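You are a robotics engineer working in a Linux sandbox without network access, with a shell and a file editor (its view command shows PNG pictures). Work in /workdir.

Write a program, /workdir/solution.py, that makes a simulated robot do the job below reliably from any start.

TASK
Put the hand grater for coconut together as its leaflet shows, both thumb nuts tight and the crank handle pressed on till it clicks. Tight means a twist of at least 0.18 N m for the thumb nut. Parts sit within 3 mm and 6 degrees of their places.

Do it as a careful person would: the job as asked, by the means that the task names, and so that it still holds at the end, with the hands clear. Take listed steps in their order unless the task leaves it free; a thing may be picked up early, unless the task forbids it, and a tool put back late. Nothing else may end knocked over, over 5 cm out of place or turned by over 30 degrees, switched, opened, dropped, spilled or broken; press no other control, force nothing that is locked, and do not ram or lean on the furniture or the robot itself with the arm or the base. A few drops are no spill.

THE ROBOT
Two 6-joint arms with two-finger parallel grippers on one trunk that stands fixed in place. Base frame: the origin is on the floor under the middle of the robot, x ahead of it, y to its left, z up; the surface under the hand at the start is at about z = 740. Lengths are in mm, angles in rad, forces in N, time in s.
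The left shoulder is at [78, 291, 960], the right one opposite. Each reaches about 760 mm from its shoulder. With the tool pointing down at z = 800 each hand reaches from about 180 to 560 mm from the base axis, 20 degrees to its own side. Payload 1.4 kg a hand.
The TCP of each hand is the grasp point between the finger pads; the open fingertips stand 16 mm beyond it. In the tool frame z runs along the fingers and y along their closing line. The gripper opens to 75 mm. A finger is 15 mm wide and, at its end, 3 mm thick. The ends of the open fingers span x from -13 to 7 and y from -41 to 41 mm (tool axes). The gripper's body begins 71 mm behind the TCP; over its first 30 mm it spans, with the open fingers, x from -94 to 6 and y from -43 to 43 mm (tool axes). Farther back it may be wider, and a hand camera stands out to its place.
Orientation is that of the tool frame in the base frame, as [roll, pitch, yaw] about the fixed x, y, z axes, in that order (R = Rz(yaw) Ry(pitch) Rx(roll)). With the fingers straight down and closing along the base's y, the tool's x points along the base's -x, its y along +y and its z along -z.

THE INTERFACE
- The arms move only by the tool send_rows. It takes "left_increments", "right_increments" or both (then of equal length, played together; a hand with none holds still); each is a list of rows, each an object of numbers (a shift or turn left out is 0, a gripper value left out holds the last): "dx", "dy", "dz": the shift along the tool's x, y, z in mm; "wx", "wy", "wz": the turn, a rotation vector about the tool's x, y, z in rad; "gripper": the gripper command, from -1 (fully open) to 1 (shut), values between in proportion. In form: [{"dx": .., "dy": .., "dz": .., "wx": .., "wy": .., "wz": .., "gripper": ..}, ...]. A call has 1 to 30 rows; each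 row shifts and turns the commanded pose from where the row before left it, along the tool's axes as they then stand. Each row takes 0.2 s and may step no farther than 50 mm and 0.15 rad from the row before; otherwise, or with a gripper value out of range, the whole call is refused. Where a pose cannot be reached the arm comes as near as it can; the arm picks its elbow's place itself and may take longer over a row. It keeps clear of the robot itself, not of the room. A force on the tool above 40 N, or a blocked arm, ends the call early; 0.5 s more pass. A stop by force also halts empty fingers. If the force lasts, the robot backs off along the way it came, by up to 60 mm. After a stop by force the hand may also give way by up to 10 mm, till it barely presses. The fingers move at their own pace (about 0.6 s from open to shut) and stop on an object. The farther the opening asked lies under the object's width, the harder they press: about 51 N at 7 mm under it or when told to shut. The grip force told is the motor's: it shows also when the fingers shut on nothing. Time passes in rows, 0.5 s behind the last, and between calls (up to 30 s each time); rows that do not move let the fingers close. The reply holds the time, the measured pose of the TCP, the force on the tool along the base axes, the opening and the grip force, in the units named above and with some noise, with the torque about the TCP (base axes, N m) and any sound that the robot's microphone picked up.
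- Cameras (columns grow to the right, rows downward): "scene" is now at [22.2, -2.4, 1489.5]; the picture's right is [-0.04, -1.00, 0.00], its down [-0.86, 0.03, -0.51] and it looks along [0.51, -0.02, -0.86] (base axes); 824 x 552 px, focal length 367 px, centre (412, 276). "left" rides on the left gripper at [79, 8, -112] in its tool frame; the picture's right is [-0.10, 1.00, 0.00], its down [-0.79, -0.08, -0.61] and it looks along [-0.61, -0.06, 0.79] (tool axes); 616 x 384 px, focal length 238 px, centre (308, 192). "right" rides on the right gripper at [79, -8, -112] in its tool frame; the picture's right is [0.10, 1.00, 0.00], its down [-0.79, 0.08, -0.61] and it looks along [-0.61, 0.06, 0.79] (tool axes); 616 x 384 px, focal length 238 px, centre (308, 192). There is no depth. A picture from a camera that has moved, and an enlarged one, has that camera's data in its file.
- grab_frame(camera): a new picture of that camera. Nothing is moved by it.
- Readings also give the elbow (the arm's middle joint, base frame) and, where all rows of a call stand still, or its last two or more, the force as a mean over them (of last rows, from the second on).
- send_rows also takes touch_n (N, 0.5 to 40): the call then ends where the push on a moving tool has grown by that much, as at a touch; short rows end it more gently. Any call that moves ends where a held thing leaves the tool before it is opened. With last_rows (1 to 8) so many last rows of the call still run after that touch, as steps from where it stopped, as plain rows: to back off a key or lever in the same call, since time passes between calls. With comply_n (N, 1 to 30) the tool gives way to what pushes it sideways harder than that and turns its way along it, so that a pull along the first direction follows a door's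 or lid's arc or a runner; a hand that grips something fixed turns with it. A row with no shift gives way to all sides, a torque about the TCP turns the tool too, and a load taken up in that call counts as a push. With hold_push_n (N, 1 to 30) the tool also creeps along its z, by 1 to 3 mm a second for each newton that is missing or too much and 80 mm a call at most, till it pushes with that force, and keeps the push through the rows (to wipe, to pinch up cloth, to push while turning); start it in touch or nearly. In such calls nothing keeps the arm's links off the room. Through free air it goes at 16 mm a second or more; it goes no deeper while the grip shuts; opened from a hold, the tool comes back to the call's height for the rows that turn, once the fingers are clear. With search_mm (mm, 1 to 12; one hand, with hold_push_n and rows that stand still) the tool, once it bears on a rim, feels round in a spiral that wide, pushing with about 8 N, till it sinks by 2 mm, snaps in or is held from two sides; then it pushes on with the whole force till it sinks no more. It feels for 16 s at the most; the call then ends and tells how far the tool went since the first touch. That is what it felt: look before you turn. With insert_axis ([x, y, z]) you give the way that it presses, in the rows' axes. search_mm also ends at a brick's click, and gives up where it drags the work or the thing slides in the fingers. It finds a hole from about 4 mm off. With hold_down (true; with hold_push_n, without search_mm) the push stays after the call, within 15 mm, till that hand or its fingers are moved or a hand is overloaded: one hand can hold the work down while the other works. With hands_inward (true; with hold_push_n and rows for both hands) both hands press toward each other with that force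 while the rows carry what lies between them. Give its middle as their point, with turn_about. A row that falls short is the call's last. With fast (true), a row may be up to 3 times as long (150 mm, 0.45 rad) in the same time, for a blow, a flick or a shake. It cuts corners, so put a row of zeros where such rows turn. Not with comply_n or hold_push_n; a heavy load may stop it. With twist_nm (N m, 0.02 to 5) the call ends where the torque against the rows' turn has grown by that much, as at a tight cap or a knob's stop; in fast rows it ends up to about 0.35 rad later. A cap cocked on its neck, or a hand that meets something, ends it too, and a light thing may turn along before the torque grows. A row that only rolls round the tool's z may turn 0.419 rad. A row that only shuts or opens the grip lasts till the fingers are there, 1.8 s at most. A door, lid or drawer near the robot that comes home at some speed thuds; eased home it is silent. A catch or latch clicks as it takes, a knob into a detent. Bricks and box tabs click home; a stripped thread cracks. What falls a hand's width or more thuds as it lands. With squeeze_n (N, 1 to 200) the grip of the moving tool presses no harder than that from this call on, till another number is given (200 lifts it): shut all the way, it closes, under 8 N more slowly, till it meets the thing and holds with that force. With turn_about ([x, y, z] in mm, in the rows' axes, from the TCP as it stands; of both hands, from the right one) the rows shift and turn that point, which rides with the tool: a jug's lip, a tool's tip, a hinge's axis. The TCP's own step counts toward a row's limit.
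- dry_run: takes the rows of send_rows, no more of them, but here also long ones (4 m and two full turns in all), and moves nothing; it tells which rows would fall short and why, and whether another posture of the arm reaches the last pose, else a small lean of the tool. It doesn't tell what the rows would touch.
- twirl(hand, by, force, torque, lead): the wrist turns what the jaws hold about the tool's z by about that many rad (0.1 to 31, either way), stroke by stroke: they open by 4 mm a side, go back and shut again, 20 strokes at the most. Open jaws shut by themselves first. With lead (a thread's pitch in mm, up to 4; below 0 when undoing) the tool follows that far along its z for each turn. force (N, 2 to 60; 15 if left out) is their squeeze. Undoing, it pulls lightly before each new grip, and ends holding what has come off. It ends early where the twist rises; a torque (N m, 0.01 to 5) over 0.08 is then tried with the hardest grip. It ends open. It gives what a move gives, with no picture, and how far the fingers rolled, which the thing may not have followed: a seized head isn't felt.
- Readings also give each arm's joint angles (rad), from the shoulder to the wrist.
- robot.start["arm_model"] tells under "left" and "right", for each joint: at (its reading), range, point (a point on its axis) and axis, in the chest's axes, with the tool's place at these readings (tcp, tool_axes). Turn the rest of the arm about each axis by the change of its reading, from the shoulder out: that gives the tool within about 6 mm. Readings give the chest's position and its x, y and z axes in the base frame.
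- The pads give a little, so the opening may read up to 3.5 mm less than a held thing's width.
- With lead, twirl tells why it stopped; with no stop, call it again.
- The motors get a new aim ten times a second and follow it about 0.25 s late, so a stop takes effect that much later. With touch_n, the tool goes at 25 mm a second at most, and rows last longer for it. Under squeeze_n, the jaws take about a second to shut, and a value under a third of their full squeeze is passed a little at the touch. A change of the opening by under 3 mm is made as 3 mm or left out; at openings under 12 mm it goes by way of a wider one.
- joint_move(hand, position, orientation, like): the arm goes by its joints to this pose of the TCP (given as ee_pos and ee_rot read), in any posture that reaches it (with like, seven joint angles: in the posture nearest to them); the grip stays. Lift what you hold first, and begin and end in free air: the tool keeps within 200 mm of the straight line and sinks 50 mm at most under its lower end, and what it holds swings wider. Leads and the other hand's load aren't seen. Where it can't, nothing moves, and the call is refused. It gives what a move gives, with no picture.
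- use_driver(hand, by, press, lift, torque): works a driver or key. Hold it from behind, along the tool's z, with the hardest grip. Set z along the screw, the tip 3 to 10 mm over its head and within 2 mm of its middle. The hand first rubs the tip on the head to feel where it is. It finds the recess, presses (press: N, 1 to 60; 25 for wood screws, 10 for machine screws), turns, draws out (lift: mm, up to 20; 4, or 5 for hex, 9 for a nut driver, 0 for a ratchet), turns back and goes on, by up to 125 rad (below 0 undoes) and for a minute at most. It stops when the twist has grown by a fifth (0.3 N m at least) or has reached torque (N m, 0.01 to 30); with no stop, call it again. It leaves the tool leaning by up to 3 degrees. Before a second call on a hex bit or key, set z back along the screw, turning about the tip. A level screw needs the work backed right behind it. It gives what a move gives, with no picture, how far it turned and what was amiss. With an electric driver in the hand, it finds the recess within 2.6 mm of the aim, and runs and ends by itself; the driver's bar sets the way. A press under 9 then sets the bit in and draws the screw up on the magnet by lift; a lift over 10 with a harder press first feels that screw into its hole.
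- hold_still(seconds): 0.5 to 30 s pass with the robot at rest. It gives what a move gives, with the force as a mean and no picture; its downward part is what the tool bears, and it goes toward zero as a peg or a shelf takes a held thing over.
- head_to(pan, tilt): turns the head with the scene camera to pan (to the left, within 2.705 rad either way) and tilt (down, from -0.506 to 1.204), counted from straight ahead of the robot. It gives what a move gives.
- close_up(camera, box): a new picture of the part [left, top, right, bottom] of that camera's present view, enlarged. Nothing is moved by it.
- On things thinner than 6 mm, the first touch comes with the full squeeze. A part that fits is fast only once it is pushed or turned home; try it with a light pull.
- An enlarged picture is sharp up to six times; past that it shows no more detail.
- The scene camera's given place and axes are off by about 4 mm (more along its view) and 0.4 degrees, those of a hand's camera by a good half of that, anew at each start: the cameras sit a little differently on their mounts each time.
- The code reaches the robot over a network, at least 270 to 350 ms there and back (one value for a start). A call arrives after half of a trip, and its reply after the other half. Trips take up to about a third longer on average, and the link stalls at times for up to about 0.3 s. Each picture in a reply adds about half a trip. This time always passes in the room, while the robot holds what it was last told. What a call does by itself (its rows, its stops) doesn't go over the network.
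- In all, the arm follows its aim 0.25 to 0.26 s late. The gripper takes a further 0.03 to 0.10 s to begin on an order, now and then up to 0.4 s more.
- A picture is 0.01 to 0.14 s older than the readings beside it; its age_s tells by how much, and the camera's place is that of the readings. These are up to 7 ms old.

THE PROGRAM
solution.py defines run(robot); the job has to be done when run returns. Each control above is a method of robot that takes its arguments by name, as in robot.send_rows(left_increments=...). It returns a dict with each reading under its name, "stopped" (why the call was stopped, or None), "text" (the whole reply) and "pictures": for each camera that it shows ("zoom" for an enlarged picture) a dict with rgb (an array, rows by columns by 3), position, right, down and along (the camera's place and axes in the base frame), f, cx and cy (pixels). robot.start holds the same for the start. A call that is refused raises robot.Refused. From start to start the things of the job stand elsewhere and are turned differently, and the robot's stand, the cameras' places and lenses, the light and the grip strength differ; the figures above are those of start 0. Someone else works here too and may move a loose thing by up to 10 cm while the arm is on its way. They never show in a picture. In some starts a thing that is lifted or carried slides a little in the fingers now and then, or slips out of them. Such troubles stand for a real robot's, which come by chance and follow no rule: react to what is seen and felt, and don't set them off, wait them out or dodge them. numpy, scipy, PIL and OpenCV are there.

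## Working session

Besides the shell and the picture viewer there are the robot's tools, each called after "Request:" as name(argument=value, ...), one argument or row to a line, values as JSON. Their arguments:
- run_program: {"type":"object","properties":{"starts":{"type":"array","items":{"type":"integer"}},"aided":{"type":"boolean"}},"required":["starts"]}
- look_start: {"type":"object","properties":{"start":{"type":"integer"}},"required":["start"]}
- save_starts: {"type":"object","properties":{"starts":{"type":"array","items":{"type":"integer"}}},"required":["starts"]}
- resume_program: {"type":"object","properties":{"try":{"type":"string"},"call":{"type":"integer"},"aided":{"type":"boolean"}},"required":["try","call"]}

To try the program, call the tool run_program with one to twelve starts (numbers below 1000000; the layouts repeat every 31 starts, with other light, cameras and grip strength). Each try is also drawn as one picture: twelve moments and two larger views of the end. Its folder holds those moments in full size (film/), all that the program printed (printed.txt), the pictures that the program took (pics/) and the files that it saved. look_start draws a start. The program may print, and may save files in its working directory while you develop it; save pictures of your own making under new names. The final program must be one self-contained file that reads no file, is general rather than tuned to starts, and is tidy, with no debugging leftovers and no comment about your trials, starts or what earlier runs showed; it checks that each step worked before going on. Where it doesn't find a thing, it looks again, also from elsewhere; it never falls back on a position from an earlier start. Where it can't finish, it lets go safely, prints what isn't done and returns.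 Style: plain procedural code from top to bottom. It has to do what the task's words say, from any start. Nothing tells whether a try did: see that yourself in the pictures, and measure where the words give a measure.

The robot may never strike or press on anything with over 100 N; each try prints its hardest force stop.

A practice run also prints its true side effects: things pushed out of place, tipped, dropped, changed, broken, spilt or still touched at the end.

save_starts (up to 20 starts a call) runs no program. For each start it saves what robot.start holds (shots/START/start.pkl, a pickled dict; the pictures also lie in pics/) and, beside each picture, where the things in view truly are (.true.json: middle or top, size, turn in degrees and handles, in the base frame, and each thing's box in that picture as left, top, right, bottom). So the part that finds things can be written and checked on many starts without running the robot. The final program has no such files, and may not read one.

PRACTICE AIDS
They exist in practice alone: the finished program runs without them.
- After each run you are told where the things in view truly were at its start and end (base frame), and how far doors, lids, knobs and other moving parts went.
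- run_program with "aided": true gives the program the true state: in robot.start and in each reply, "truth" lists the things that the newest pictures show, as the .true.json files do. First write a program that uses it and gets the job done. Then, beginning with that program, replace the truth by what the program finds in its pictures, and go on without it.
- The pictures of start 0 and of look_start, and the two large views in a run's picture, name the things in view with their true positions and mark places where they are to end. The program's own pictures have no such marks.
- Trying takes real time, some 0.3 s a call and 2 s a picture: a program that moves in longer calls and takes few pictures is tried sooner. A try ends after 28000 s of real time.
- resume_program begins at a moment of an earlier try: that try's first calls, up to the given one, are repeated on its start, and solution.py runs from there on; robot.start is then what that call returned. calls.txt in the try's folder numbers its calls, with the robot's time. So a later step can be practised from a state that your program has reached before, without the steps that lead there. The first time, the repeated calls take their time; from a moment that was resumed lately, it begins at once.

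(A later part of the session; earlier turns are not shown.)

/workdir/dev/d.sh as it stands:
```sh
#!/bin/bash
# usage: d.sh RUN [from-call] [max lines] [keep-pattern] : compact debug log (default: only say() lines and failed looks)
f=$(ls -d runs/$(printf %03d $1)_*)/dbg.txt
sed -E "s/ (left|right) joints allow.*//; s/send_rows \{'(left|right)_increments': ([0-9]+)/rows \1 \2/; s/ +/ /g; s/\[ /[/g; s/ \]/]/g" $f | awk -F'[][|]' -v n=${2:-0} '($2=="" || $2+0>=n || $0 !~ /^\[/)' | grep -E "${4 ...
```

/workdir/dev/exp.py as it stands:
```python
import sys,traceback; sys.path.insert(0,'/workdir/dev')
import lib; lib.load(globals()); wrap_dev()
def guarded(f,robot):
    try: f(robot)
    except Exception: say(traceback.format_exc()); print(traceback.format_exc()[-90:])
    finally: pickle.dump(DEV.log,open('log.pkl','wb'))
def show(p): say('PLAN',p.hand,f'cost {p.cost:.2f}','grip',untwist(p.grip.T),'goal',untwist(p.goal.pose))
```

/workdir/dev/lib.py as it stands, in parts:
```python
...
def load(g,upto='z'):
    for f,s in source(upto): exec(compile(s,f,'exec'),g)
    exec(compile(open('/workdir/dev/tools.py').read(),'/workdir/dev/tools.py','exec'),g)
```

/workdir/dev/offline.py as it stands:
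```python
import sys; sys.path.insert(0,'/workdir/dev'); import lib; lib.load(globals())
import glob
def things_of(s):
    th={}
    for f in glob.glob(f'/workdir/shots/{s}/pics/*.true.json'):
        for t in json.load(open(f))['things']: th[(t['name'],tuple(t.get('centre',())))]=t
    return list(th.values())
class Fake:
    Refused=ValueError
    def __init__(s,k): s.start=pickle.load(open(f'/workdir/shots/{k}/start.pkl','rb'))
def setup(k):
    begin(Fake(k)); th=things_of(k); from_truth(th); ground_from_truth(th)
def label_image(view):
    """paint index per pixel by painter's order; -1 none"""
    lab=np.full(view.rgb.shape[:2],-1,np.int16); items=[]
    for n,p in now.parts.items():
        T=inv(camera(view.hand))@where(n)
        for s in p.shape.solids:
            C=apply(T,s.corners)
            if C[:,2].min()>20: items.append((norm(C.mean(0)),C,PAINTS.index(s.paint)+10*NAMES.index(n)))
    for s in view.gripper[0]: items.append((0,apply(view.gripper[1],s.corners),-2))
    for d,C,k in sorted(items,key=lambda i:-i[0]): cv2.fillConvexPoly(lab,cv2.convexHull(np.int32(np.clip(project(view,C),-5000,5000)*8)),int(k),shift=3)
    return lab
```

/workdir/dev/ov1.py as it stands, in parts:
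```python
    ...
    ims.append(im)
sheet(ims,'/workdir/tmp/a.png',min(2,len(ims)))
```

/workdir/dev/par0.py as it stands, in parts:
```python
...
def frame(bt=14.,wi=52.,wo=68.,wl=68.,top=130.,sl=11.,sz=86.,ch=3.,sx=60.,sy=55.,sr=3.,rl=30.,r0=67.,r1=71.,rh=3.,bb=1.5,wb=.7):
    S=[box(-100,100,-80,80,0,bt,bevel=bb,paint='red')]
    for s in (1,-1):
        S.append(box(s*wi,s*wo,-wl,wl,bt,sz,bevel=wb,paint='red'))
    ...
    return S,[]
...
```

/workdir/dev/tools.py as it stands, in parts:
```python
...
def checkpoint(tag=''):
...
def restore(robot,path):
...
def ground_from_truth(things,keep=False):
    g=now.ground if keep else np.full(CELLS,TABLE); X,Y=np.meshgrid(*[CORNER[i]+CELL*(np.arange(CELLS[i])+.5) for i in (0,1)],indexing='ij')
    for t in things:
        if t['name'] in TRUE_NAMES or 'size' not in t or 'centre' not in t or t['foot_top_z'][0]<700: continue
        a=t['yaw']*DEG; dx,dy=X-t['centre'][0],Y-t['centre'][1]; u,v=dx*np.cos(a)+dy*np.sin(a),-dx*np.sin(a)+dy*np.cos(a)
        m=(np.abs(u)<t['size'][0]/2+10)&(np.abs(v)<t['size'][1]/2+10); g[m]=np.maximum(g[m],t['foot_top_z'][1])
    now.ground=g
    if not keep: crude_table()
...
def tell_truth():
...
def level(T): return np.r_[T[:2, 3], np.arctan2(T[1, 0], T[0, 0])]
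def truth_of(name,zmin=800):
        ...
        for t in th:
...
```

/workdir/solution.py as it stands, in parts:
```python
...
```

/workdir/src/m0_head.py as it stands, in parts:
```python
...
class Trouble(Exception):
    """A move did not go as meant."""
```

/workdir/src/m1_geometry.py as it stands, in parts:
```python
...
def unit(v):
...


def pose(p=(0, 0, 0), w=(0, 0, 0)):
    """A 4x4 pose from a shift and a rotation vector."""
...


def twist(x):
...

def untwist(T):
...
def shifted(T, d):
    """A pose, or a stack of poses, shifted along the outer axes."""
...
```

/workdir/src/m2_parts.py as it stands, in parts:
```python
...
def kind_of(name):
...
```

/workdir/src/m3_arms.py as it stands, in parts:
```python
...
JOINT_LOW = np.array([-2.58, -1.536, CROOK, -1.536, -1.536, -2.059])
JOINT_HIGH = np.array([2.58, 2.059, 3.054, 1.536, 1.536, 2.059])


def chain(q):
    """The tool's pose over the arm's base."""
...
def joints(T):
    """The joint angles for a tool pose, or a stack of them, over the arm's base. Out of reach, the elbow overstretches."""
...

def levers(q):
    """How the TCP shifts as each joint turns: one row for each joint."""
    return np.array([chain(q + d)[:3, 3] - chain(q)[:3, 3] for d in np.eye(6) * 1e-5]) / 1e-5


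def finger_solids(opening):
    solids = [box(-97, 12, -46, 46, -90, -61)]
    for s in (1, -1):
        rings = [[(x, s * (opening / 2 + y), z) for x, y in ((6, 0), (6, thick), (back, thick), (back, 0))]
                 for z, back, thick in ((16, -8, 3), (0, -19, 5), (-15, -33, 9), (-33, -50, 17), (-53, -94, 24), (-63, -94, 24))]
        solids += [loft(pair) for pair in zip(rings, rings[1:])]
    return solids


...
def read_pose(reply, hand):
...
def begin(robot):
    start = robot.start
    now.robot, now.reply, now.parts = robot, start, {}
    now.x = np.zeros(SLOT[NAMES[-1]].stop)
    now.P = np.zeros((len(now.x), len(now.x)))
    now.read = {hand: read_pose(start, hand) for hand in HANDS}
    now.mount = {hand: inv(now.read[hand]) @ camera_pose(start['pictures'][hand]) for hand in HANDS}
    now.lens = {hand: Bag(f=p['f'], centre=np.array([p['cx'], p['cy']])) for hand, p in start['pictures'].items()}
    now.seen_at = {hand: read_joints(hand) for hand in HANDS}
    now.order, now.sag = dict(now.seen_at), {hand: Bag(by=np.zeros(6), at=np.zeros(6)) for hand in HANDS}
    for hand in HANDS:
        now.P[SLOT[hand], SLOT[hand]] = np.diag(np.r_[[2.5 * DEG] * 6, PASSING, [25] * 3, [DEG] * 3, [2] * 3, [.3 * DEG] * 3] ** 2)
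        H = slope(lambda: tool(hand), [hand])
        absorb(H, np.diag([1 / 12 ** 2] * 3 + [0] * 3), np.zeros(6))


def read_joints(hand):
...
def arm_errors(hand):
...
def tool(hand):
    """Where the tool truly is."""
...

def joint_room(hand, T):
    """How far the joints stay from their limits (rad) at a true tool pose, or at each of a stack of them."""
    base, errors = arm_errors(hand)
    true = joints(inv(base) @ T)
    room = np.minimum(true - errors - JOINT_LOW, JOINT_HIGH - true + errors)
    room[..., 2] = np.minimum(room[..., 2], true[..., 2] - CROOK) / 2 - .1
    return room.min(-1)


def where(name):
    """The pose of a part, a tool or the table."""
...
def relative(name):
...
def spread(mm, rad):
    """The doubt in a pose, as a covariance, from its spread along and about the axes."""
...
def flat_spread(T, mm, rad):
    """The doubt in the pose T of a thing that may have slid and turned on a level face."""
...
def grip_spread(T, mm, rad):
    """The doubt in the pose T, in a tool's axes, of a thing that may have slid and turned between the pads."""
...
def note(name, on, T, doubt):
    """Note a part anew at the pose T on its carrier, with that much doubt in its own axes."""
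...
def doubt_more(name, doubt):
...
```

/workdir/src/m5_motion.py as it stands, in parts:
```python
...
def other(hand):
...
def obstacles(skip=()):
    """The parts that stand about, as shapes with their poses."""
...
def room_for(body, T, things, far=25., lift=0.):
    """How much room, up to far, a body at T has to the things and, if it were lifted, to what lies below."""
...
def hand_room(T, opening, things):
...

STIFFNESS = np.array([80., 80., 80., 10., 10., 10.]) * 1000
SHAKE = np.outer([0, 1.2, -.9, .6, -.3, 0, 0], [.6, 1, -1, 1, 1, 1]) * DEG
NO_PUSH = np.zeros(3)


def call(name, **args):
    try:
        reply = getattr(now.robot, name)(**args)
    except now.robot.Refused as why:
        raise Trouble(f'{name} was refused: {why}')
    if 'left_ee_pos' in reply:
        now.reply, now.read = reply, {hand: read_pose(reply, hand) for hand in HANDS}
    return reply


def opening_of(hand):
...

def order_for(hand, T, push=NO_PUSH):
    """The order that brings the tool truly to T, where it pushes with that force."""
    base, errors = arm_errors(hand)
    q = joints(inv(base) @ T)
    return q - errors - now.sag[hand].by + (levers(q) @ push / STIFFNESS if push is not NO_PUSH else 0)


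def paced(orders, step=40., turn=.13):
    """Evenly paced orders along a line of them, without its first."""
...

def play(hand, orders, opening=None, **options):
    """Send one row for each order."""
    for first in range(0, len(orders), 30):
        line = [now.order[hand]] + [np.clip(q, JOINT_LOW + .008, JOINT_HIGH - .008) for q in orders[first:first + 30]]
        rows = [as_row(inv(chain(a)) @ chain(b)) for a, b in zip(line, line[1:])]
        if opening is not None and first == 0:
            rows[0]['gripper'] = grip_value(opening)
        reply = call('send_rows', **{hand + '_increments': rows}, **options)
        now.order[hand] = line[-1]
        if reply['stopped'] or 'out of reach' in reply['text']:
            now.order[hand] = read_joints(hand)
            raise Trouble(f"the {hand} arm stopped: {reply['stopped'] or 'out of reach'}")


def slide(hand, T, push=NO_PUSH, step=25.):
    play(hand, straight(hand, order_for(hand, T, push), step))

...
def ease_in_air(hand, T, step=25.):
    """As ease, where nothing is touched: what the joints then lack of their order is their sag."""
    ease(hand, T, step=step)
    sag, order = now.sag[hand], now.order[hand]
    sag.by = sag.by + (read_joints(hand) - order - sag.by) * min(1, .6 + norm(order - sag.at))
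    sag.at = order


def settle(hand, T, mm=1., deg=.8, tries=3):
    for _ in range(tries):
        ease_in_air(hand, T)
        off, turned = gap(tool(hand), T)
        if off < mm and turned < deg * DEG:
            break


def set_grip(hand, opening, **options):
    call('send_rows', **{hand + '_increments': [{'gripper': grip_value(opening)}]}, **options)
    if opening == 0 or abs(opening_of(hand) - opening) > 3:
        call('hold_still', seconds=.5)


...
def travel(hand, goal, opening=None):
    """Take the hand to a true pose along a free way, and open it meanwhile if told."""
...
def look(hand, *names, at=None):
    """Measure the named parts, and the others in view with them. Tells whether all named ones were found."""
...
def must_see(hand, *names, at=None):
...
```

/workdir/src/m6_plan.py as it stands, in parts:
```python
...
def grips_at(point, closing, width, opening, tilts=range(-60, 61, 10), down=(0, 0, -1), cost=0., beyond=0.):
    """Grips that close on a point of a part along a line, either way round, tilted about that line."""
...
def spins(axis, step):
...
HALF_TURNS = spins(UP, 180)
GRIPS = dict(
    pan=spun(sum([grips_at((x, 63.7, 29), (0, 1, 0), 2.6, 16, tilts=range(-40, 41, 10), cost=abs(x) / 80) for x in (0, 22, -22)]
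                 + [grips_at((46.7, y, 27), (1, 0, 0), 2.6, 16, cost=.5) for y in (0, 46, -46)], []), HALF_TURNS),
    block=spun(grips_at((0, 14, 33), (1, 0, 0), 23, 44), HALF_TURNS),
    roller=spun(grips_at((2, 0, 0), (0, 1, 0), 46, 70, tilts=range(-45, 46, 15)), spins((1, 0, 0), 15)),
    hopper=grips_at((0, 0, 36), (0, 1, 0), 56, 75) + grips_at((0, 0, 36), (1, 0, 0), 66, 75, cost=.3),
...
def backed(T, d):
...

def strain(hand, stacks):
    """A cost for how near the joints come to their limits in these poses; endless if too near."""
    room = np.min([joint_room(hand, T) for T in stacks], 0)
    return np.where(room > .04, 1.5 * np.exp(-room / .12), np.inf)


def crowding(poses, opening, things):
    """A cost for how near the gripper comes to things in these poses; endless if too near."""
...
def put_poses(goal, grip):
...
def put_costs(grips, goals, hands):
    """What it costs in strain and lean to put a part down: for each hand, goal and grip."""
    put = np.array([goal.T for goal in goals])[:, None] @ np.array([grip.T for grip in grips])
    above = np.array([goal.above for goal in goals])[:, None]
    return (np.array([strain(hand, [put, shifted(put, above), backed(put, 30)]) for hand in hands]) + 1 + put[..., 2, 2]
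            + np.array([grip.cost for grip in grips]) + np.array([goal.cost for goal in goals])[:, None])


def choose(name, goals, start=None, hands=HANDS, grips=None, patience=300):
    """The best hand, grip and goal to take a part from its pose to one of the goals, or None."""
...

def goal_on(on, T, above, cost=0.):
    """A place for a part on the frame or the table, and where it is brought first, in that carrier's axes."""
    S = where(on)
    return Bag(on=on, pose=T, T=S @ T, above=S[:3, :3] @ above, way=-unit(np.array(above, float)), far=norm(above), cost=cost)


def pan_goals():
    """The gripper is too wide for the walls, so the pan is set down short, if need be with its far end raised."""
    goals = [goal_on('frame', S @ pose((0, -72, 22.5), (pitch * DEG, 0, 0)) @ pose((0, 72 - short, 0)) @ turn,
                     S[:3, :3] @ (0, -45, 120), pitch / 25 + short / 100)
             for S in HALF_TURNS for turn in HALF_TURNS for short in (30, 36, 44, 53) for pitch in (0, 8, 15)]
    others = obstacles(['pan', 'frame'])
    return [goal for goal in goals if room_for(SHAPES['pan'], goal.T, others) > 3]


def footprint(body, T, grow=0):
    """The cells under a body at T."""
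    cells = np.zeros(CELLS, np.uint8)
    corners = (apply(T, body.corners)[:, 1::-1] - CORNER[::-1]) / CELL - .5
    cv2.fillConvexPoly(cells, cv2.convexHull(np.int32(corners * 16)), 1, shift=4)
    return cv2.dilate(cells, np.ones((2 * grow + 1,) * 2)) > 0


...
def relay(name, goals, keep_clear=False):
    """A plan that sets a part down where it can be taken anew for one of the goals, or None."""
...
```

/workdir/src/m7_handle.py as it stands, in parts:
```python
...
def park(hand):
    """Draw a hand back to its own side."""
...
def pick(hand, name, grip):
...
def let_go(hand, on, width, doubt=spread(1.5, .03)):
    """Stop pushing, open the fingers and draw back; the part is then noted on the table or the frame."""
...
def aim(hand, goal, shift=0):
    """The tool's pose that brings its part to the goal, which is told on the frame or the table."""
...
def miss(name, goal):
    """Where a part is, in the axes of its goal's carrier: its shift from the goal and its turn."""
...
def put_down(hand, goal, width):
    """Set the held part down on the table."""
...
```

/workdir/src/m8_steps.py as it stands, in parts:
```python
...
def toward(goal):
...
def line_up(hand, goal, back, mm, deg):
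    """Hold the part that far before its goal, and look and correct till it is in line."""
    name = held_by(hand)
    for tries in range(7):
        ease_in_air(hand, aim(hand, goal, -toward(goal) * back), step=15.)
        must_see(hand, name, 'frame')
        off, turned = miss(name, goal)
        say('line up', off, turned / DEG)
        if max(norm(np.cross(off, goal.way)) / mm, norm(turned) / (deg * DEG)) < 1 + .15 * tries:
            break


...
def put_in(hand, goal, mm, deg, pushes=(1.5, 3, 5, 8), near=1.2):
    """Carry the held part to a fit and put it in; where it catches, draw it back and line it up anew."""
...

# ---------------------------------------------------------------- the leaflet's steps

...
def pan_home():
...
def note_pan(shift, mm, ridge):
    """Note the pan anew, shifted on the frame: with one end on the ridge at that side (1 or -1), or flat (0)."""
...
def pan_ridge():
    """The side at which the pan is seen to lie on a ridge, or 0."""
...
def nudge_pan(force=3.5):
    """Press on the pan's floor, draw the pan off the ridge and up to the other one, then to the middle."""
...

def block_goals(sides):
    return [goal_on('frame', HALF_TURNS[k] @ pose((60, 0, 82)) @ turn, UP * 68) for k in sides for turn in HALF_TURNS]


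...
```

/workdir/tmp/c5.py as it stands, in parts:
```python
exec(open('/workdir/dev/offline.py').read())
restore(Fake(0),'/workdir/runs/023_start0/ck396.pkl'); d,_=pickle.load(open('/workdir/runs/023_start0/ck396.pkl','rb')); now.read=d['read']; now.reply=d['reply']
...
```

```bash
cd /workdir; for r in 29 30; do dev/d.sh $r 0 40 'RES|STOP|stopped|Error|REFUS' | cut -c1-200; ls -l --time-style=full-iso runs/0${r}_*/{solution.py,log.pkl}; done
```

```text
-rw-r--r-- 1 agent agent 365109 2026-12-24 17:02:12.377170078 +0000 runs/029_start0/log.pkl
-rw-r--r-- 1 agent agent    940 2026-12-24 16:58:43.477417069 +0000 runs/029_start0/solution.py
-rw-r--r-- 1 agent agent 359428 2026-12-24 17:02:16.476168383 +0000 runs/029_start1/log.pkl
-rw-r--r-- 1 agent agent    940 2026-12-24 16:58:43.473049989 +0000 runs/029_start1/solution.pysed: read error on runs/029_start0: Is a directory
ls: cannot access 'runs/030_*': No such file or directory
sed: can't read /dbg.txt: No such file or directory
ls: cannot access 'runs/030_*/solution.py': No such file or directory
ls: cannot access 'runs/030_*/log.pkl': No such file or directory
```

```bash
cd /workdir; sed -i 's|^f=.*|r=${1%%.*}; s=${1#*.}; [ "$s" = "$1" ] \&\& s="*"; f=$(ls -d runs/$(printf %03d $r)_start$s \| head -1)/dbg.txt|' dev/d.sh; for r in 29.0 29.1; do dev/d.sh $r 0 40 'RES|STOP|stopped|Error|REFUS' | cut -c1-200; done
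```

```text
[10|23] RES 0 A [0.03 -0.06 0.18 -0. 0.04 -0.05] [0.03 0.17 0.28 0.15 0.09 0.11 0.65 0.35 1.26]
[19|50] RES 0 B [-0.03 -0.07 0.14 0.09 0.02 0.1] [0.05 0.16 0.4 0.35 0.15 0.11 0.44 0.37 1.47]
[28|74] RES 0 C [-0. -0.09 0.34 -0.09 0.02 -0.02] [0.06 0.18 0.26 0.2 0.12 0.11 0.39 0.36 0.65]
[37|99] RES 0 D [0.01 -0.06 0.32 -0.17 0.04 0.08] [0.05 0.11 0.23 0.23 0.1 0.09 0.47 0.46 0.53]
[47|121] RES 1 A [0.08 -0.02 0.27 -0.16 -0.05 0.01] [0.07 0.12 0.21 0.14 0.14 0.12 0.57 0.22 0.5]
[56|148] RES 1 B [0.05 0.11 0.16 -0.18 -0.02 0.07] [0.07 0.13 0.12 0.12 0.08 0.14 0.62 0.42 0.46]
[65|172] RES 1 C [-0.02 -0.03 0.17 -0.14 -0.07 -0.02] [0.07 0.12 0.07 0.12 0.11 0.13 0.47 0.45 0.59]
[74|198] RES 1 D [-0.01 0.01 0.12 -0.02 -0. 0.01] [0.05 0.08 0.14 0.15 0.1 0.11 0.39 0.39 0.34]
[10|24] RES 0 A [-0.01 0.03 0.01 -0.02 0.09 -0.05] [0.03 0.13 0.18 0.19 0.1 0.08 0.43 0.22 1.1]
[19|52] RES 0 B [-0.08 -0.01 0.07 0.02 0.12 -0.01] [0.06 0.14 0.28 0.27 0.1 0.06 0.51 0.42 0.82]
[28|76] RES 0 C [-0.05 -0.02 0.15 -0.08 0.11 -0.02] [0.09 0.15 0.22 0.15 0.14 0.09 0.41 0.67 0.88]
[37|102] RES 0 D [-0. -0.01 0.16 -0.1 0.05 0.02] [0.04 0.15 0.2 0.11 0.08 0.08 0.64 0.32 1.09]
[47|124] RES 1 A [0.11 0.02 0.25 -0.24 0.1 0.11] [0.06 0.13 0.18 0.15 0.12 0.14 0.49 0.28 0.33]
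[56|152] RES 1 B [0.06 0.13 0.16 -0.32 0.02 0.08] [0.08 0.09 0.1 0.15 0.1 0.13 0.35 0.51 0.51]
[65|176] RES 1 C [0.04 0.05 0.16 -0.24 0.08 0.13] [0.07 0.07 0.1 0.11 0.1 0.09 0.16 0.37 0.3]
[74|202] RES 1 D [0. 0.03 0.15 -0.18 0.04 0.03] [0.05 0.08 0.08 0.07 0.06 0.08 0.36 0.24 0.32]
```

```bash
cd /workdir; cat > tmp/top.py <<'E'
exec(open('/workdir/dev/offline.py').read())
ims=[]
for k in (0,2,3,4,7,10,12,13):
    th=things_of(k); im=np.full((420,400,3),255,np.uint8)
    def px(P): P=np.asarray(P,float); return np.int32(np.stack([200-P[...,1]/5,330-P[...,0]/5],-1)*1)
    for t in th:
        if 'size' not in t or 'centre' not in t: continue
        a=t['yaw']*DEG; R=np.array([[np.cos(a),-np.sin(a)],[np.sin(a),np.cos(a)]]); c=np.array([[1,1],[1,-1],[-1,-1],[-1,1]])*np.array(t['size'][:2])/2@R.T+t['centre'][:2]
        top=t['foot_top_z'][1]
        cv2.polylines(im,[px(c)],True,(255,0,0) if t['name'] in TRUE_NAMES else (0,0,255) if top>850 else (0,150,0),1)
        if top>850 and t['name'] not in TRUE_NAMES: print(k,t['name'],t['centre'],t['size'],t['foot_top_z'],t.get('tilt'))
    for s in (1,-1): cv2.circle(im,tuple(px([60,300*s])),104,(180,180,180),1); cv2.circle(im,tuple(px([60,300*s])),3,(0,0,0),-1)
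    cv2.putText(im,str(k),(5,20),0,.7,(0,0,0)); ims.append(im[100:380])
cv2.imwrite('tmp/a.png',np.vstack([np.hstack(ims[i:i+4]) for i in (0,4)])[...,::-1])
E
python tmp/top.py | cut -c1-150
```

```text
10 grater leaflet [623.0, 544.0, 873.0] [420.0, 193.0, 265.0] [740.0, 1005.0] 0
```

View /workdir/tmp/a.png

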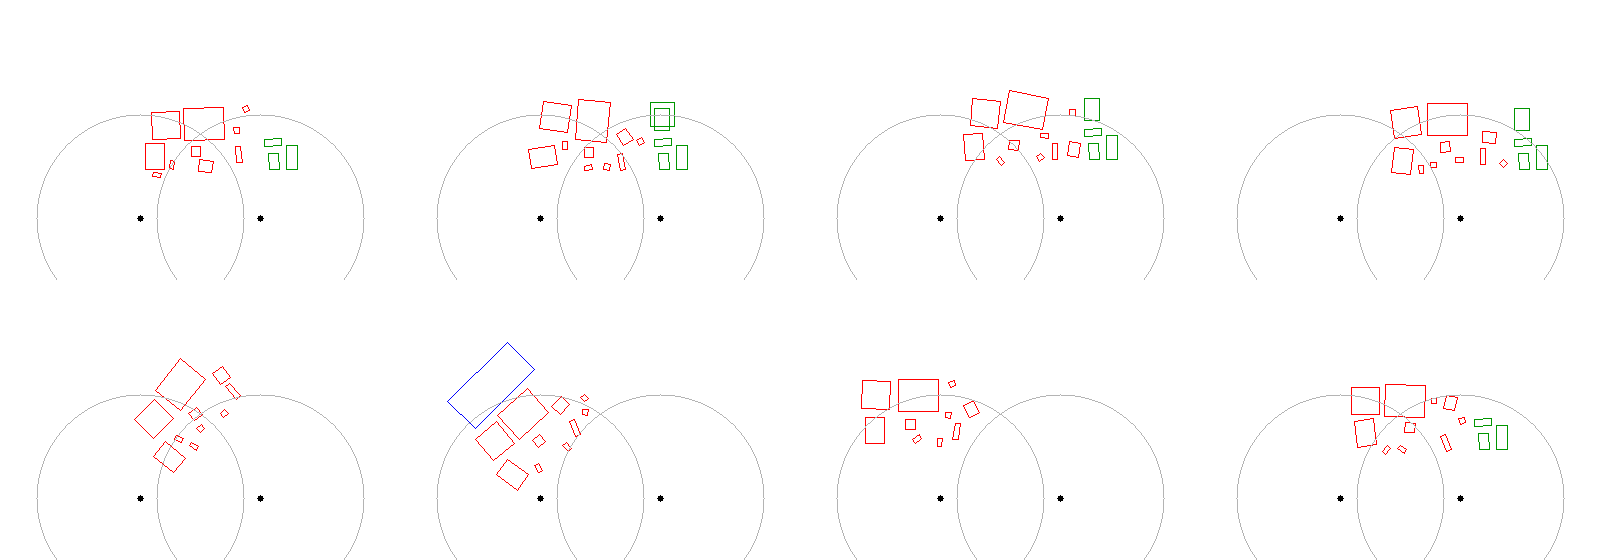

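```bash
cd /workdir; python - <<'E'
import re
def sub(f,a,b,n=1):
    s=open(f).read(); assert a in s,(f,a); open(f,'w').write(s.replace(a,b) if n==0 else s.replace(a,b,n))
s=open('src/m3_arms.py').read()
i=s.index('def levers(q):'); j=s.index('def finger_solids')
s=s[:i]+'''def wind_up(T, push):
    """How far the joints give when the tool, at a pose or a stack of poses over the arm's base, pushes with a force."""
    slopes = np.stack([joints(T @ twist(d)) - joints(T) for d in np.eye(6) * 1e-6], -2) / 1e-6
    force = np.einsum('...ji,...j->...i', T[..., :3, :3], push)
    return np.einsum('...ij,...j->...i', np.linalg.pinv(slopes)[..., :3], force) / STIFFNESS


'''+s[j:]
s=s.replace("JOINT_HIGH = np.array([2.58, 2.059, 3.054, 1.536, 1.536, 2.059])\n","JOINT_HIGH = np.array([2.58, 2.059, 3.054, 1.536, 1.536, 2.059])\nSTIFFNESS = np.array([80., 80., 80., 10., 10., 10.]) * 1000\n")
s=s.replace('''def joint_room(hand, T):
    """How far the joints stay from their limits (rad) at a true tool pose, or at each of a stack of them."""
    base, errors = arm_errors(hand)
    true = joints(inv(base) @ T)
''','''def joint_room(hand, T, push=None):
    """How far the joints stay from their limits (rad) at a true tool pose, or at each of a stack of them."""
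    base, errors = arm_errors(hand)
    true = joints(inv(base) @ T) + (0 if push is None else wind_up(inv(base) @ T, push))
''')
open('src/m3_arms.py','w').write(s)
f='src/m5_motion.py'
sub(f,"STIFFNESS = np.array([80., 80., 80., 10., 10., 10.]) * 1000\n","")
sub(f,"SHAKE = np.outer([0, 1.2, -.9, .6, -.3, 0, 0], [.6, 1, -1, 1, 1, 1]) * DEG\nNO_PUSH = np.zeros(3)\n","SHAKE = np.outer([0, 1.35, -1.15, .95, -.75, .55, -.35, .15, 0], [.6, 1, -1, 1, 1, 1]) * DEG\n")
sub(f,"push=NO_PUSH","push=None",0)
sub(f,'''    q = joints(inv(base) @ T)
    return q - errors - now.sag[hand].by + (levers(q) @ push / STIFFNESS if push is not NO_PUSH else 0)
''','''    T = inv(base) @ T
    return joints(T) - errors - now.sag[hand].by + (0 if push is None else wind_up(T, push))
''')
sub(f,'''def play(hand, orders, opening=None, **options):
    """Send one row for each order."""''','''def play(hand, orders, opening=None, ends_by=None, **options):
    """Send one row for each order. Tells whether that was ended by the kind of stop that is expected."""''')
sub(f,'''            now.order[hand] = read_joints(hand)
            raise Trouble(f"the {hand} arm stopped: {reply['stopped'] or 'out of reach'}")
''','''            now.order[hand] = read_joints(hand)
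            if ends_by and ends_by in (reply['stopped'] or ''):
                return True
            raise Trouble(f"the {hand} arm stopped: {reply['stopped'] or 'out of reach'}")
    return False
''')
sub(f,"min(1, .6 + norm(order - sag.at))","min(1, .5 + 1.5 * norm(order - sag.at))")
sub(f,"        now.reply, now.read = reply, {hand: read_pose(reply, hand) for hand in HANDS}\n","        now.reply, now.read = reply, {hand: read_pose(reply, hand) for hand in HANDS}\n        now.heard += str(reply.get('heard', ''))\n")
s=open(f).read(); i=s.index('def settle('); j=s.index('def set_grip'); open(f,'w').write(s[:i]+s[j:])
sub('src/m3_arms.py',"now.robot, now.reply, now.parts = robot, start, {}","now.robot, now.reply, now.parts, now.heard = robot, start, {}, ''")
f='src/m6_plan.py'
sub(f,'''def strain(hand, stacks):
    """A cost for how near the joints come to their limits in these poses; endless if too near."""
    room = np.min([joint_room(hand, T) for T in stacks], 0)
''','''def strain(hand, stacks, push=None):
    """A cost for how near the joints come to their limits in these poses; endless if too near."""
    room = np.min([joint_room(hand, T, push) for T in stacks], 0)
''')
sub(f,'''    return (np.array([strain(hand, [put, shifted(put, above), backed(put, 30)]) for hand in hands]) + 1 + put[..., 2, 2]
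            + np.array([grip.cost for grip in grips]) + np.array([goal.cost for goal in goals])[:, None])
''','''    costs = np.array([strain(hand, [put, shifted(put, above), backed(put, 30)]) for hand in hands])
    if goals[0].push:
        costs += [strain(hand, [put], -unit(above) * goals[0].push) for hand in hands]
    return costs + 1 + put[..., 2, 2] + [grip.cost for grip in grips] + np.array([[goal.cost] for goal in goals])
''')
sub(f,"def goal_on(on, T, above, cost=0.):","def goal_on(on, T, above, cost=0., push=0.):")
sub(f,"far=norm(above), cost=cost)","far=norm(above),\n               cost=cost, push=push)")
s=open(f).read(); i=s.index('def pan_goals'); j=s.index('def footprint'); pg=s[i:j]; open(f,'w').write(s[:i]+s[j:])
s=open('src/m8_steps.py').read()
i=s.index("# ---------------------------------------------------------------- the leaflet's steps"); j=s.index('def block_goals')
fit=s[:i].replace("must_see(hand, name, 'frame')","must_see(hand, name, goal.on)")
nudge=s[i:j].split('\n',2)[2]
open('src/m7_handle.py','a').write('''def fetch(name, goals):
    """Pick a part up for one of the goals. Where no grip suits both ends, set it down elsewhere first."""
    for _ in range(3):
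        plan = choose(name, goals())
        if plan:
            say('PLAN', name, plan.hand, plan.cost, untwist(plan.grip.T), untwist(plan.goal.pose))
            pick(plan.hand, name, plan.grip)
            return plan
        plan = relay(name, goals())
        if not plan:
            break
        say('RELAY', name, plan.hand, plan.cost, level(plan.goal.T))
        pick(plan.hand, name, plan.grip)
        put_down(plan.hand, plan.goal, plan.grip.width)
    raise Trouble(f'no grip takes the {name} to its place')


'''+fit)
open('src/m8_steps.py','w').write('''# ---------------------------------------------------------------- the catch pan

'''+pg+nudge+'''def pan_is_home():
    off, turned = miss('pan', goal_on('frame', pan_home(), UP))
    return norm(off[:2]) < 2.2 and abs(turned[2]) < 4 * DEG and not pan_ridge()


def fit_pan():
    if now.parts['pan'].on != 'frame':
        plan = fetch('pan', pan_goals)
        put_in(plan.hand, plan.goal, 1.2, 1., near=2.5)
        let_go(plan.hand, 'frame', plan.grip.width)
        note_pan(0, 2.5, np.sign(relative('pan')[1, 3]))
        must_see(plan.hand, 'pan', 'frame')
    nudge_pan()
    if not pan_is_home():
        raise Trouble('the pan is not in the middle')


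# ---------------------------------------------------------------- blocks, roller, hopper and pusher

def seat(name, goals, mm, deg):
    """Put a part in from above, let it go and see that it stays there."""
    plan = fetch(name, goals)
    put_in(plan.hand, plan.goal, mm, deg)
    let_go(plan.hand, 'frame', plan.grip.width)
    must_see(plan.hand, name, 'frame')
    off, turned = miss(name, plan.goal)
    say('seated', name, off, turned / DEG)
    if abs(off[2]) > 2.:
        raise Trouble(f'the {name} is not down in its place')


def free_sides(kind):
    """The ends of the frame that still lack a block, or a nut, as half turns."""
    taken = [np.sign(relative(n)[0, 3]) for n, part in now.parts.items() if kind_of(n) == kind and part.on == 'frame']
    return [S for S in HALF_TURNS if np.sign(S[0, 0]) not in taken]


def block_goals():
    return [goal_on('frame', S @ pose((60, 0, 82)) @ turn, UP * 68) for S in free_sides('block') for turn in HALF_TURNS]


def roller_goals():
    """The long end goes to a side at which the crank can be pressed on."""
    goals = []
    for S in HALF_TURNS:
        cost = min(crank_cost(S), 20)
        goals += [goal_on('frame', S @ pose((0, 0, 100)) @ turn, UP * 62, cost) for turn in spins((1, 0, 0), 15)]
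    return [goal for goal in goals if goal.cost < min(g.cost for g in goals) + 3]


def hopper_goals():
    return [goal_on('frame', S @ pose((0, 0, 128)), UP * 40) for S in HALF_TURNS]


def pusher_goals():
    return [goal_on('hopper', S @ pose((0, 0, 4)), UP * 66) for S in HALF_TURNS]


# ---------------------------------------------------------------- the thumb nuts

NUT_LOOSE, NUT_TIGHT, PITCH = 137., 130.4, 1.


def nut_goals():
    return [goal_on('frame', S @ pose((60, 55, NUT_LOOSE)) @ turn, UP * 30) for S in free_sides('nut') for turn in spins(UP, 15)]


def stroke_plan(stud, things):
    """The hand, the grip and the arc of angles with which a nut at the pose stud is turned fastest, or None."""
    best, angles = None, np.arange(0, 720, 5)
    turns = stud @ np.array(spins(UP, 5))
    for tilt in range(-70, 31, 10):
        grip = grips_at((0, 0, 22.5), (0, 1, 0), 26.8, 42, tilts=[tilt], beyond=7)[0]
        T, clear = turns @ grip.T, {}
        for hand in HANDS:
            good = strain(hand, [T, shifted(T, UP * 8), backed(T, 25)]) < .95
            if best and good.sum() * 5 <= best.worth:
                continue
            for k in np.flatnonzero(good):
                if k not in clear:
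                    clear[k] = hand_room(T[k], grip.opening, things) > 3
                good[k] = clear[k]
            run = 0
            for angle, fine in zip(angles, np.tile(good, 2)):
                run = run + 5 if fine else 0
                worth = min(run - 5, 150) * (1 - abs(tilt) / 250)
                if worth > (best.worth if best else 15):
                    best = Bag(hand=hand, grip=grip, first=angle, last=angle - min(run - 5, 150), worth=worth)
    return best


def tighten(name):
    """Turn a nut down its stud stroke by stroke, till it is seen to be seated and withstands a firm twist."""
    place = relative(name)[:3, 3]
    place = np.array([60 * np.sign(place[0]), 55 * np.sign(place[0]), np.clip(place[2], NUT_TIGHT, NUT_LOOSE)])
    note(name, 'frame', pose(place), spread((.5, .5, 1.5), .005))
    plan = stroke_plan(where('frame') @ pose((*place[:2], NUT_TIGHT)), obstacles([name]))
    if not plan:
        raise Trouble(f'no hand can turn the {name}')
    say('STROKES', plan.hand, plan.first, plan.last, untwist(plan.grip.T))
    hand = plan.hand

    def at(angle):
        return where('frame') @ pose(relative(name)[:3, 3], UP * angle * DEG) @ plan.grip.T

    def arc(start, end, step, push=None):
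        count = int(abs(end - start) / step) + 2
        return [now.order[hand]] + [order_for(hand, at(angle), push) for angle in np.linspace(start, end, count)[1:29]]

    park(other(hand))
    travel(hand, backed(at(plan.first), 25), plan.grip.opening)
    must_see(hand, name, 'frame')
    turned, unseen, resisted = 0., np.inf, False
    for _ in range(110):
        if unseen > 250 or resisted:
            ease_in_air(hand, at(plan.first), step=12.)
            must_see(hand, name, 'frame')
            unseen = 0
        final = resisted and relative(name)[2, 3] < NUT_TIGHT + 1.5
        stroke = arc(plan.first, max(plan.last, plan.first - 55), 2.) if final else arc(plan.first, plan.last, 7., -UP * 1.5)
        resisted = play(hand, stroke, 0, ends_by='torque', twist_nm=.42 if final else .25)
        if abs(opening_of(hand) - plan.grip.width) > 4:
            raise Trouble(f'the fingers did not close well on the {name}')
        R = where('frame')[:3, :3].T @ tool(hand)[:3, :3] @ plan.grip.T[:3, :3].T
        by = (plan.first - np.arctan2(R[1, 0], R[0, 0]) / DEG + 30) % 360 - 30
        say('stroke', by, final, resisted, rel(name)[2], now.reply[hand + '_torque'])
        if final and resisted:
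            set_grip(hand, plan.grip.opening)
            return slide(hand, backed(tool(hand), 25), step=10.)
        turned, unseen = turned + by, unseen + by
        now.parts[name].pose[2, 3] -= min(PITCH * by / 360, relative(name)[2, 3] - NUT_TIGHT)
        doubt_more(name, spread((0, 0, by / 200), 0))
        play(hand, arc(plan.first - by, plan.first, 7.), plan.grip.opening)
        if turned > 12 * 360:
            break
    raise Trouble(f'the {name} does not get tight')


def fit_nut(name):
    if now.parts[name].on != 'frame':
        plan = fetch(name, nut_goals)
        put_in(plan.hand, plan.goal, .8, 1.5, pushes=(1, 2, 3), near=2.5)
        let_go(plan.hand, 'frame', plan.grip.width)
    tighten(name)


# ---------------------------------------------------------------- the crank

def crank_goals(S=None):
    """The crank slides freely up to here; S is the half turn that leads to the roller's long end."""
    S = HALF_TURNS[int(relative('roller')[0, 0] < 0)] if S is None else S
    goals = [goal_on('frame', S @ pose((88, 0, 100)) @ turn, S[:3, :3] @ (40, 0, 0), (1 - turn[2, 2]) / 3, push=25.)
             for turn in spins((1, 0, 0), 15)]
    others = obstacles(['crank', 'frame', 'roller', 'hopper'])
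    return [goal for goal in goals if min(room_for(SHAPES['crank'], shifted(goal.T, goal.above * k), others) for k in (0, 1)) > 4]


def crank_cost(S):
    """What it will cost to press the crank on at that end of the frame."""
    goals, grips = crank_goals(S), GRIPS['crank']
    things = [(SHAPES['frame'], where('frame')), (SHAPES['hopper'], where('frame') @ pose((0, 0, 128)))]
    costs = put_costs(grips, goals, HANDS).min(0)
    for k, g in zip(*np.unravel_index(np.argsort(costs, axis=None)[:40], costs.shape)):
        cost = costs[k, g] + crowding(put_poses(goals[k], grips[g]), grips[g].width + 10, things)
        if cost < np.inf:
            return cost + (0 if choose('crank', goals) else 1)
    return np.inf


def press_home(hand, goal):
    """Press the held crank on in short pushes, each firmer than the last, till it clicks."""
    now.heard = ''
    for force in (22, 23.5, 25, 27, 29):
        rest, firm, peak = [order_for(hand, aim(hand, goal), toward(goal) * f) for f in (2, 16, force)]
        rise = paced([now.order[hand], firm], 20.) + [firm] + paced([firm, peak], 20.) + [peak] * 2
        play(hand, rise + paced([peak, rest], 30.), ends_by='blocked')
        say('pressed', force, now.heard)
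        if 'snap' in now.heard or 'click' in now.heard:
            return
        doubt_more('frame', flat_spread(where('frame'), 3, .01))
        doubt_more('crank', grip_spread(relative('crank'), 1, .02))
        must_see(hand, 'crank', 'frame')
    raise Trouble('the crank does not click')


def fit_crank():
    plan = fetch('crank', crank_goals)
    put_in(plan.hand, plan.goal, 1., 1., pushes=(3, 6), near=2.5)
    press_home(plan.hand, plan.goal)
    doubt_more('frame', flat_spread(where('frame'), 2, .01))
    look(plan.hand, 'crank', 'frame')
    let_go(plan.hand, 'frame', plan.grip.width)
''')
E
cat > solution.py <<'E'
exec(open('/workdir/dev/exp.py').read())
def main(robot):
    restore(robot,'/workdir/runs/023_start0/ck396.pkl'); h='right'; now.heard=''
    ground_from_truth([t for e in pickle.load(open('/workdir/runs/025_start0/log.pkl','rb')) for t in e['reply'].get('truth') or []],True)
    slide(h,backed(tool(h),40)); call('send_rows',right_increments=[{'dz':-1}],squeeze_n=200)
    fit_nut('nut 2'); checkpoint('nut 2'); tell_truth()
    fit_crank(); checkpoint('crank')
    for k in range(2): look(h,'crank','frame'); say('RES',rel('crank'),truth_of('crank handle',760)); call('hold_still',seconds=3.)
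    seat('pusher',pusher_goals,.8,1.); checkpoint('pusher'); tell_truth()
def run(robot): guarded(main,robot)
E
cat > tmp/w1.py <<'E'
exec(open('/workdir/dev/offline.py').read())
setup(0)
q=np.array([.38,.75,1.14,.73,.1,.26]); F=np.array([3,15,-2.])
print(wind_up(chain(q),F)/DEG, np.array([chain(q + d)[:3, 3] - chain(q)[:3, 3] for d in np.eye(6) * 1e-5]) / 1e-5@F/STIFFNESS/DEG)
t=time.time(); print([crank_cost(S) for S in HALF_TURNS],time.time()-t)
F=where('frame'); note('hopper','frame',pose((0,0,128)),spread(1,.01))
for s in (1,-1):
    t=time.time(); p=stroke_plan(F@pose((60*s,55*s,130.4)),obstacles()); print(p.hand,p.first,p.last,untwist(p.grip.T),time.time()-t)
E
python tmp/w1.py
```

```text
[  4.94   0.4   -1.01 -10.05 -12.44   3.66] [  4.94   0.4   -1.01 -10.05 -12.44   3.66]
[np.float64(2.0522693121855617), np.float64(0.3852085752620146)] 0.12743353843688965
left 310 160 [-5.23  0.   27.56  0.    2.62  0.  ] 0.2704756259918213
right 355 295 [-7.06  0.   24.27  0.    2.09  0.  ] 0.14600419998168945
```

Request:
resume_program(
  try="023_start0",
  call=396,
  aided=true,
)

```text
start 0: the program ran to its end; ended at 1510 s after 409 calls; force stops 0; side effects: none; picture: runs/030_start0/film.png
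truly, at the start (base frame, mm): grater frame middle [530.0, -22.0, 812.0], turned 92.0 degrees; catch pan middle [368.0, 225.0, 758.0], turned -90.0 degrees; bearing block middle [275.0, 215.0, 762.0], turned -5.0 degrees; bearing block middle [325.0, 140.0, 762.0], turned 84.0 degrees; pinned roller middle [394.0, 20.0, 763.0], turned -180.0 degrees; feed hopper middle [523.0, 172.0, 765.0], turned -88.0 degrees; wooden pusher middle [318.0, -29.0, 781.0], turned 83.0 degrees; crank handle middle [378.0, -194.0, 753.0], turned 6.0 degrees; thumb nut middle [497.0, -184.0, 754.0], turned -178.0 degrees; thumb nut middle [604.0, -231.0, 754.0], turned -161.0 degrees; flour box middle [363.0, -460.0, 760.0], turned 0.0 degrees; coconut milk brick middle [343.0, -370.0, 758.0], turned 2.0 degrees; brown carton left bottom flap middle [343.0, -615.0, 749.0], turned to 0.0 degrees (shut 90.0, open 0.0); pandan paste box middle [438.0, -365.0, 757.0], turned -87.0 degrees; brown carton front bottom flap middle [339.0, -650.0, 742.0], turned to 0.0 degrees (shut 90.0, open 0.0); brown carton left wall middle [433.0, -615.0, 749.0], turned to 2.0 degrees (shut 90.0, open 0.0)
truly, at the end (base frame, mm): grater frame middle [520.0, -34.0, 812.0], turned 84.0 degrees; catch pan middle [519.0, -35.0, 776.0], turned 83.0 degrees; bearing block middle [514.0, -93.0, 844.0], turned -96.0 degrees; pinned roller middle [520.0, -47.0, 840.0], turned 174.0 degrees; feed hopper middle [520.0, -34.0, 893.0], turned -96.0 degrees; wooden pusher middle [318.0, -29.0, 781.0], turned 83.0 degrees; crank handle middle [378.0, -194.0, 753.0], turned 6.0 degrees; thumb nut middle [472.0, 31.0, 885.0], turned 128.0 degrees; thumb nut middle [568.0, -100.0, 885.0], turned -139.0 degrees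; grater leaflet middle [755.0, -37.0, 873.0], turned -87.0 degrees; shipping label middle [553.0, -360.0, 815.0], turned -90.0 degrees; label feeder middle [579.0, -360.0, 777.0], turned -90.0 degrees; pandan paste box middle [438.0, -365.0, 757.0], turned -87.0 degrees; coconut milk brick middle [343.0, -370.0, 758.0], turned 2.0 degrees
truly, parts that move: brown carton left bottom flap turns from 90 (shut) to 0 (open) degrees: 0 at the start, 0 to 0 on the way, 0 at the end; brown carton front bottom flap turns from 90 (shut) to 0 (open) degrees: 0 at the start, 0 to 0 on the way, 0 at the end; brown carton left wall turns from 90 (shut) to 0 (open) degrees: 2 at the start, 2 to 2 on the way, 2 at the end; brown carton left top flap turns from 90 (shut) to 0 (open) degrees: 0 at the start, 0 to 0 on the way, 0 at the end; brown carton front top flap turns from 90 (shut) to 0 (open) degrees: 0 at the start, 0 to 0 on the way, 0 at the end
rouble(f'the {name} does not get tight')
<run_path>.Trouble: the nut 2 does not get tight
```

```bash
cd /workdir; dev/d.sh 30 0 110 | grep -v "rows right\|rows left" | cut -c1-170
```

```text
[398|745] PLAN nut 2 right 1.710985470098138 [1. -1. 19.59 -2.46 1.02 1.02] [-60. -55. 137. 0. 0. 3.14]
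[410|769] mouth 10.0
[412|772] line up [0.05 1.02 8.75] [0.33 -0.09 -0.33]
[414|776] line up [-0.56 -0.76 10.98] [0.13 -0.01 -0.31]
[416|779] line up [1.22 -0.27 11.79] [0.04 0.01 -0.11]
[418|782] line up [-0.73 -0.39 10.67] [0.1 0.08 0.08]
[420|786] advance 0 1 [-1.29 0.58 -0.1] [1.18 1.06 -0.29]
[423|790] STROKES right 355 295 [-7.06 0. 24.27 0. 2.09 0.]
[428|802] stroke 59.762391134772884 False False 137.07039163468005 [0.03, -0.07, 0.02]
[430|808] stroke 59.866226436135776 False False 136.90438499263905 [-0.08, -0.09, 0.04]
[432|814] stroke 59.64447301389396 False False 136.7380899192052 [-0.09, 0.1, 0.0]
[434|820] stroke 59.61375648414156 False False 136.5724108275 [-0.24, 0.22, 0.07]
[436|826] stroke 59.504293596451134 False False 136.4068170594885 [-0.06, -0.12, 0.05]
[440|835] stroke 59.864997204148494 False False 136.28707379486048 [-0.09, 0.04, 0.0]
[442|841] stroke 59.6743319603965 False False 136.12078213595998 [-0.12, 0.06, 0.02]
[444|847] stroke 59.89938617061466 False False 135.95502010273674 [-0.09, 0.1, 0.08]
[446|853] stroke 59.63277416018934 False False 135.78863291892947 [-0.13, -0.08, 0.03]
[448|860] stroke 59.426605400660776 False False 135.62298632403997 [-0.08, 0.13, 0.06]
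[452|869] stroke 59.77375984747283 False False 135.6921123384367 [-0.06, 0.26, 0.0]
[454|875] stroke 59.62959749877405 False False 135.52607411663814 [-0.09, -0.03, 0.0]
[456|881] stroke 59.668346683033405 False False 135.36043634580813 [0.03, -0.25, 0.0]
[458|888] stroke 59.74033197328413 False False 135.19469093835517 [-0.2, 0.26, 0.01]
[460|894] stroke 59.90409568106509 False False 135.02874557176278 [-0.17, 0.19, 0.04]
[464|903] stroke 59.934810381122475 False False 135.57875140815395 [-0.26, 0.22, 0.04]
[466|909] stroke 59.81324684381127 False False 135.4122658237619 [-0.1, 0.13, 0.06]
[468|915] stroke 59.84277550829256 False False 135.24611791586256 [0.0, -0.2, 0.06]
[470|921] stroke 59.79018221512365 False False 135.079887983895 [-0.18, 0.06, 0.01]
[472|928] stroke 60.070816144929324 False False 134.91380414440857 [-0.03, -0.01, 0.02]
[476|937] stroke 59.98273790129065 False False 135.22091018943718 [-0.14, -0.02, 0.06]
[478|943] stroke 60.138371271305346 False False 135.05429147304483 [-0.01, -0.01, 0.03]
[480|950] stroke 60.030717999968886 False False 134.88724044173557 [0.09, -0.03, 0.04]
[482|956] stroke 60.19936818886265 False False 134.72048844729125 [-0.04, -0.03, 0.02]
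[484|962] stroke 60.19633641062637 False False 134.55326798009992 [-0.15, 0.01, 0.04]
[488|971] stroke 59.689612295832205 False False 134.7901800972686 [-0.14, 0.06, 0.01]
[490|978] stroke 59.97915395036341 False False 134.6243756186691 [-0.09, 0.15, 0.01]
[492|984] stroke 59.70722513584275 False False 134.4577668576958 [0.11, -0.07, 0.06]
[494|990] stroke 59.93450518103913 False False 134.2919134545407 [-0.1, 0.22, 0.04]
[496|996] stroke 59.959077360483434 False False 134.12542871792675 [-0.1, 0.28, 0.04]
[500|1006] stroke 60.03424881227119 False False 133.8963844352785 [-0.2, 0.21, 0.02]
[502|1012] stroke 60.02777738219646 False False 133.72962263302202 [-0.1, 0.13, 0.05]
[504|1018] stroke 59.63109949384716 False False 133.56287880696038 [-0.11, -0.21, -0.03]
[506|1024] stroke 59.56816557994051 False False 133.397236863922 [-0.19, -0.03, 0.07]
[508|1030] stroke 59.918449904808995 False False 133.23176973731108 [-0.16, 0.0, 0.01]
[512|1040] stroke 59.39654187638996 False False 132.8946756693524 [-0.09, -0.17, 0.01]
[514|1046] stroke 59.606008358770225 False False 132.7296852752513 [-0.12, 0.12, 0.06]
[516|1051] stroke 39.33242696578475 False True 132.5641130298103 [0.11, -0.1, -0.15]
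[520|1059] stroke 2.3802137831199275 False True 132.67144268326138 [0.27, 0.11, -0.21]
[524|1065] stroke 4.155382903133102 False True 132.53993553964142 [0.1, 0.11, -0.08]
[528|1072] stroke 1.0757602120754655 False True 132.51861082108917 [0.07, -0.07, -0.4]
[532|1078] stroke 0.5363209374522739 False True 132.48971567388617 [-0.11, 0.06, -0.05]
[536|1084] stroke 0.483309241833922 False True 132.509194034163 [0.07, 0.06, 0.01]
[540|1091] stroke 1.1311598998897239 False True 132.49812185365317 [0.04, 0.05, -0.18]
[544|1097] stroke 1.8528410763400984 False True 132.49810711018495 [0.12, 0.19, -0.08]
[548|1103] stroke -0.0949956996680612 False True 132.4990349806119 [0.02, 0.2, 0.14]
[552|1110] stroke 0.3800396378496771 False True 132.4815091745421 [0.24, -0.16, -0.06]
[556|1116] stroke 0.7759470285377574 False True 132.46912123508594 [0.07, -0.13, -0.52]
[560|1122] stroke 0.5319980072915769 False True 132.43746105345429 [0.08, -0.17, -0.53]
[564|1128] stroke 0.33509006800238694 False True 132.45501475126468 [0.11, -0.18, -0.52]
[568|1135] stroke 0.24367039114747513 False True 132.4648881894251 [0.26, -0.11, -0.12]
[572|1141] stroke 0.753289943188804 False True 132.4782496530803 [0.08, -0.01, -0.08]
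[576|1148] stroke 0.9901512269881891 False True 132.46232284641985 [-0.03, 0.1, -0.11]
[580|1154] stroke 0.7559059913166948 False True 132.37887823639335 [0.27, -0.01, -0.21]
[584|1161] stroke 0.8167067607178637 False True 132.38573020621618 [0.08, -0.23, -0.53]
[588|1167] stroke -0.07352281904303481 False True 132.4050748918852 [0.28, 0.01, -0.02]
[592|1173] stroke 0.4398017840413786 False True 132.4190420605255 [0.08, -0.05, -0.08]
[596|1180] stroke 0.16652584701472506 False True 132.42393850738108 [0.14, -0.08, -0.52]
[600|1186] stroke 0.7685528866543336 False True 132.42988293114513 [0.15, 0.38, 0.09]
[604|1192] stroke 0.5503082387789959 False True 132.45379777879225 [0.14, 0.05, -0.42]
[608|1198] stroke 0.0051392648809951424 False True 132.44200779634605 [0.23, -0.29, -0.21]
[612|1204] stroke 0.8056963777881947 False True 132.43047157271576 [0.01, -0.14, -0.28]
[616|1211] stroke 0.017485500199882154 False True 132.41575969185067 [0.22, -0.16, -0.08]
[620|1217] stroke 1.007759033643822 False True 132.41773533517448 [-0.01, -0.01, -0.07]
[624|1224] stroke 0.4716045171725227 False True 132.42699576399025 [0.08, -0.01, -0.1]
[628|1230] stroke 0.16314745422187116 False True 132.4255561301228 [0.25, -0.05, -0.15]
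[632|1236] stroke 0.46762470823210833 False True 132.43438924115628 [0.1, -0.06, -0.06]
[636|1242] stroke 0.8202688230938975 False True 132.4361535754765 [0.11, -0.14, -0.5]
[640|1249] stroke 0.1686254508757088 False True 132.4342691231201 [0.27, 0.11, -0.22]
```

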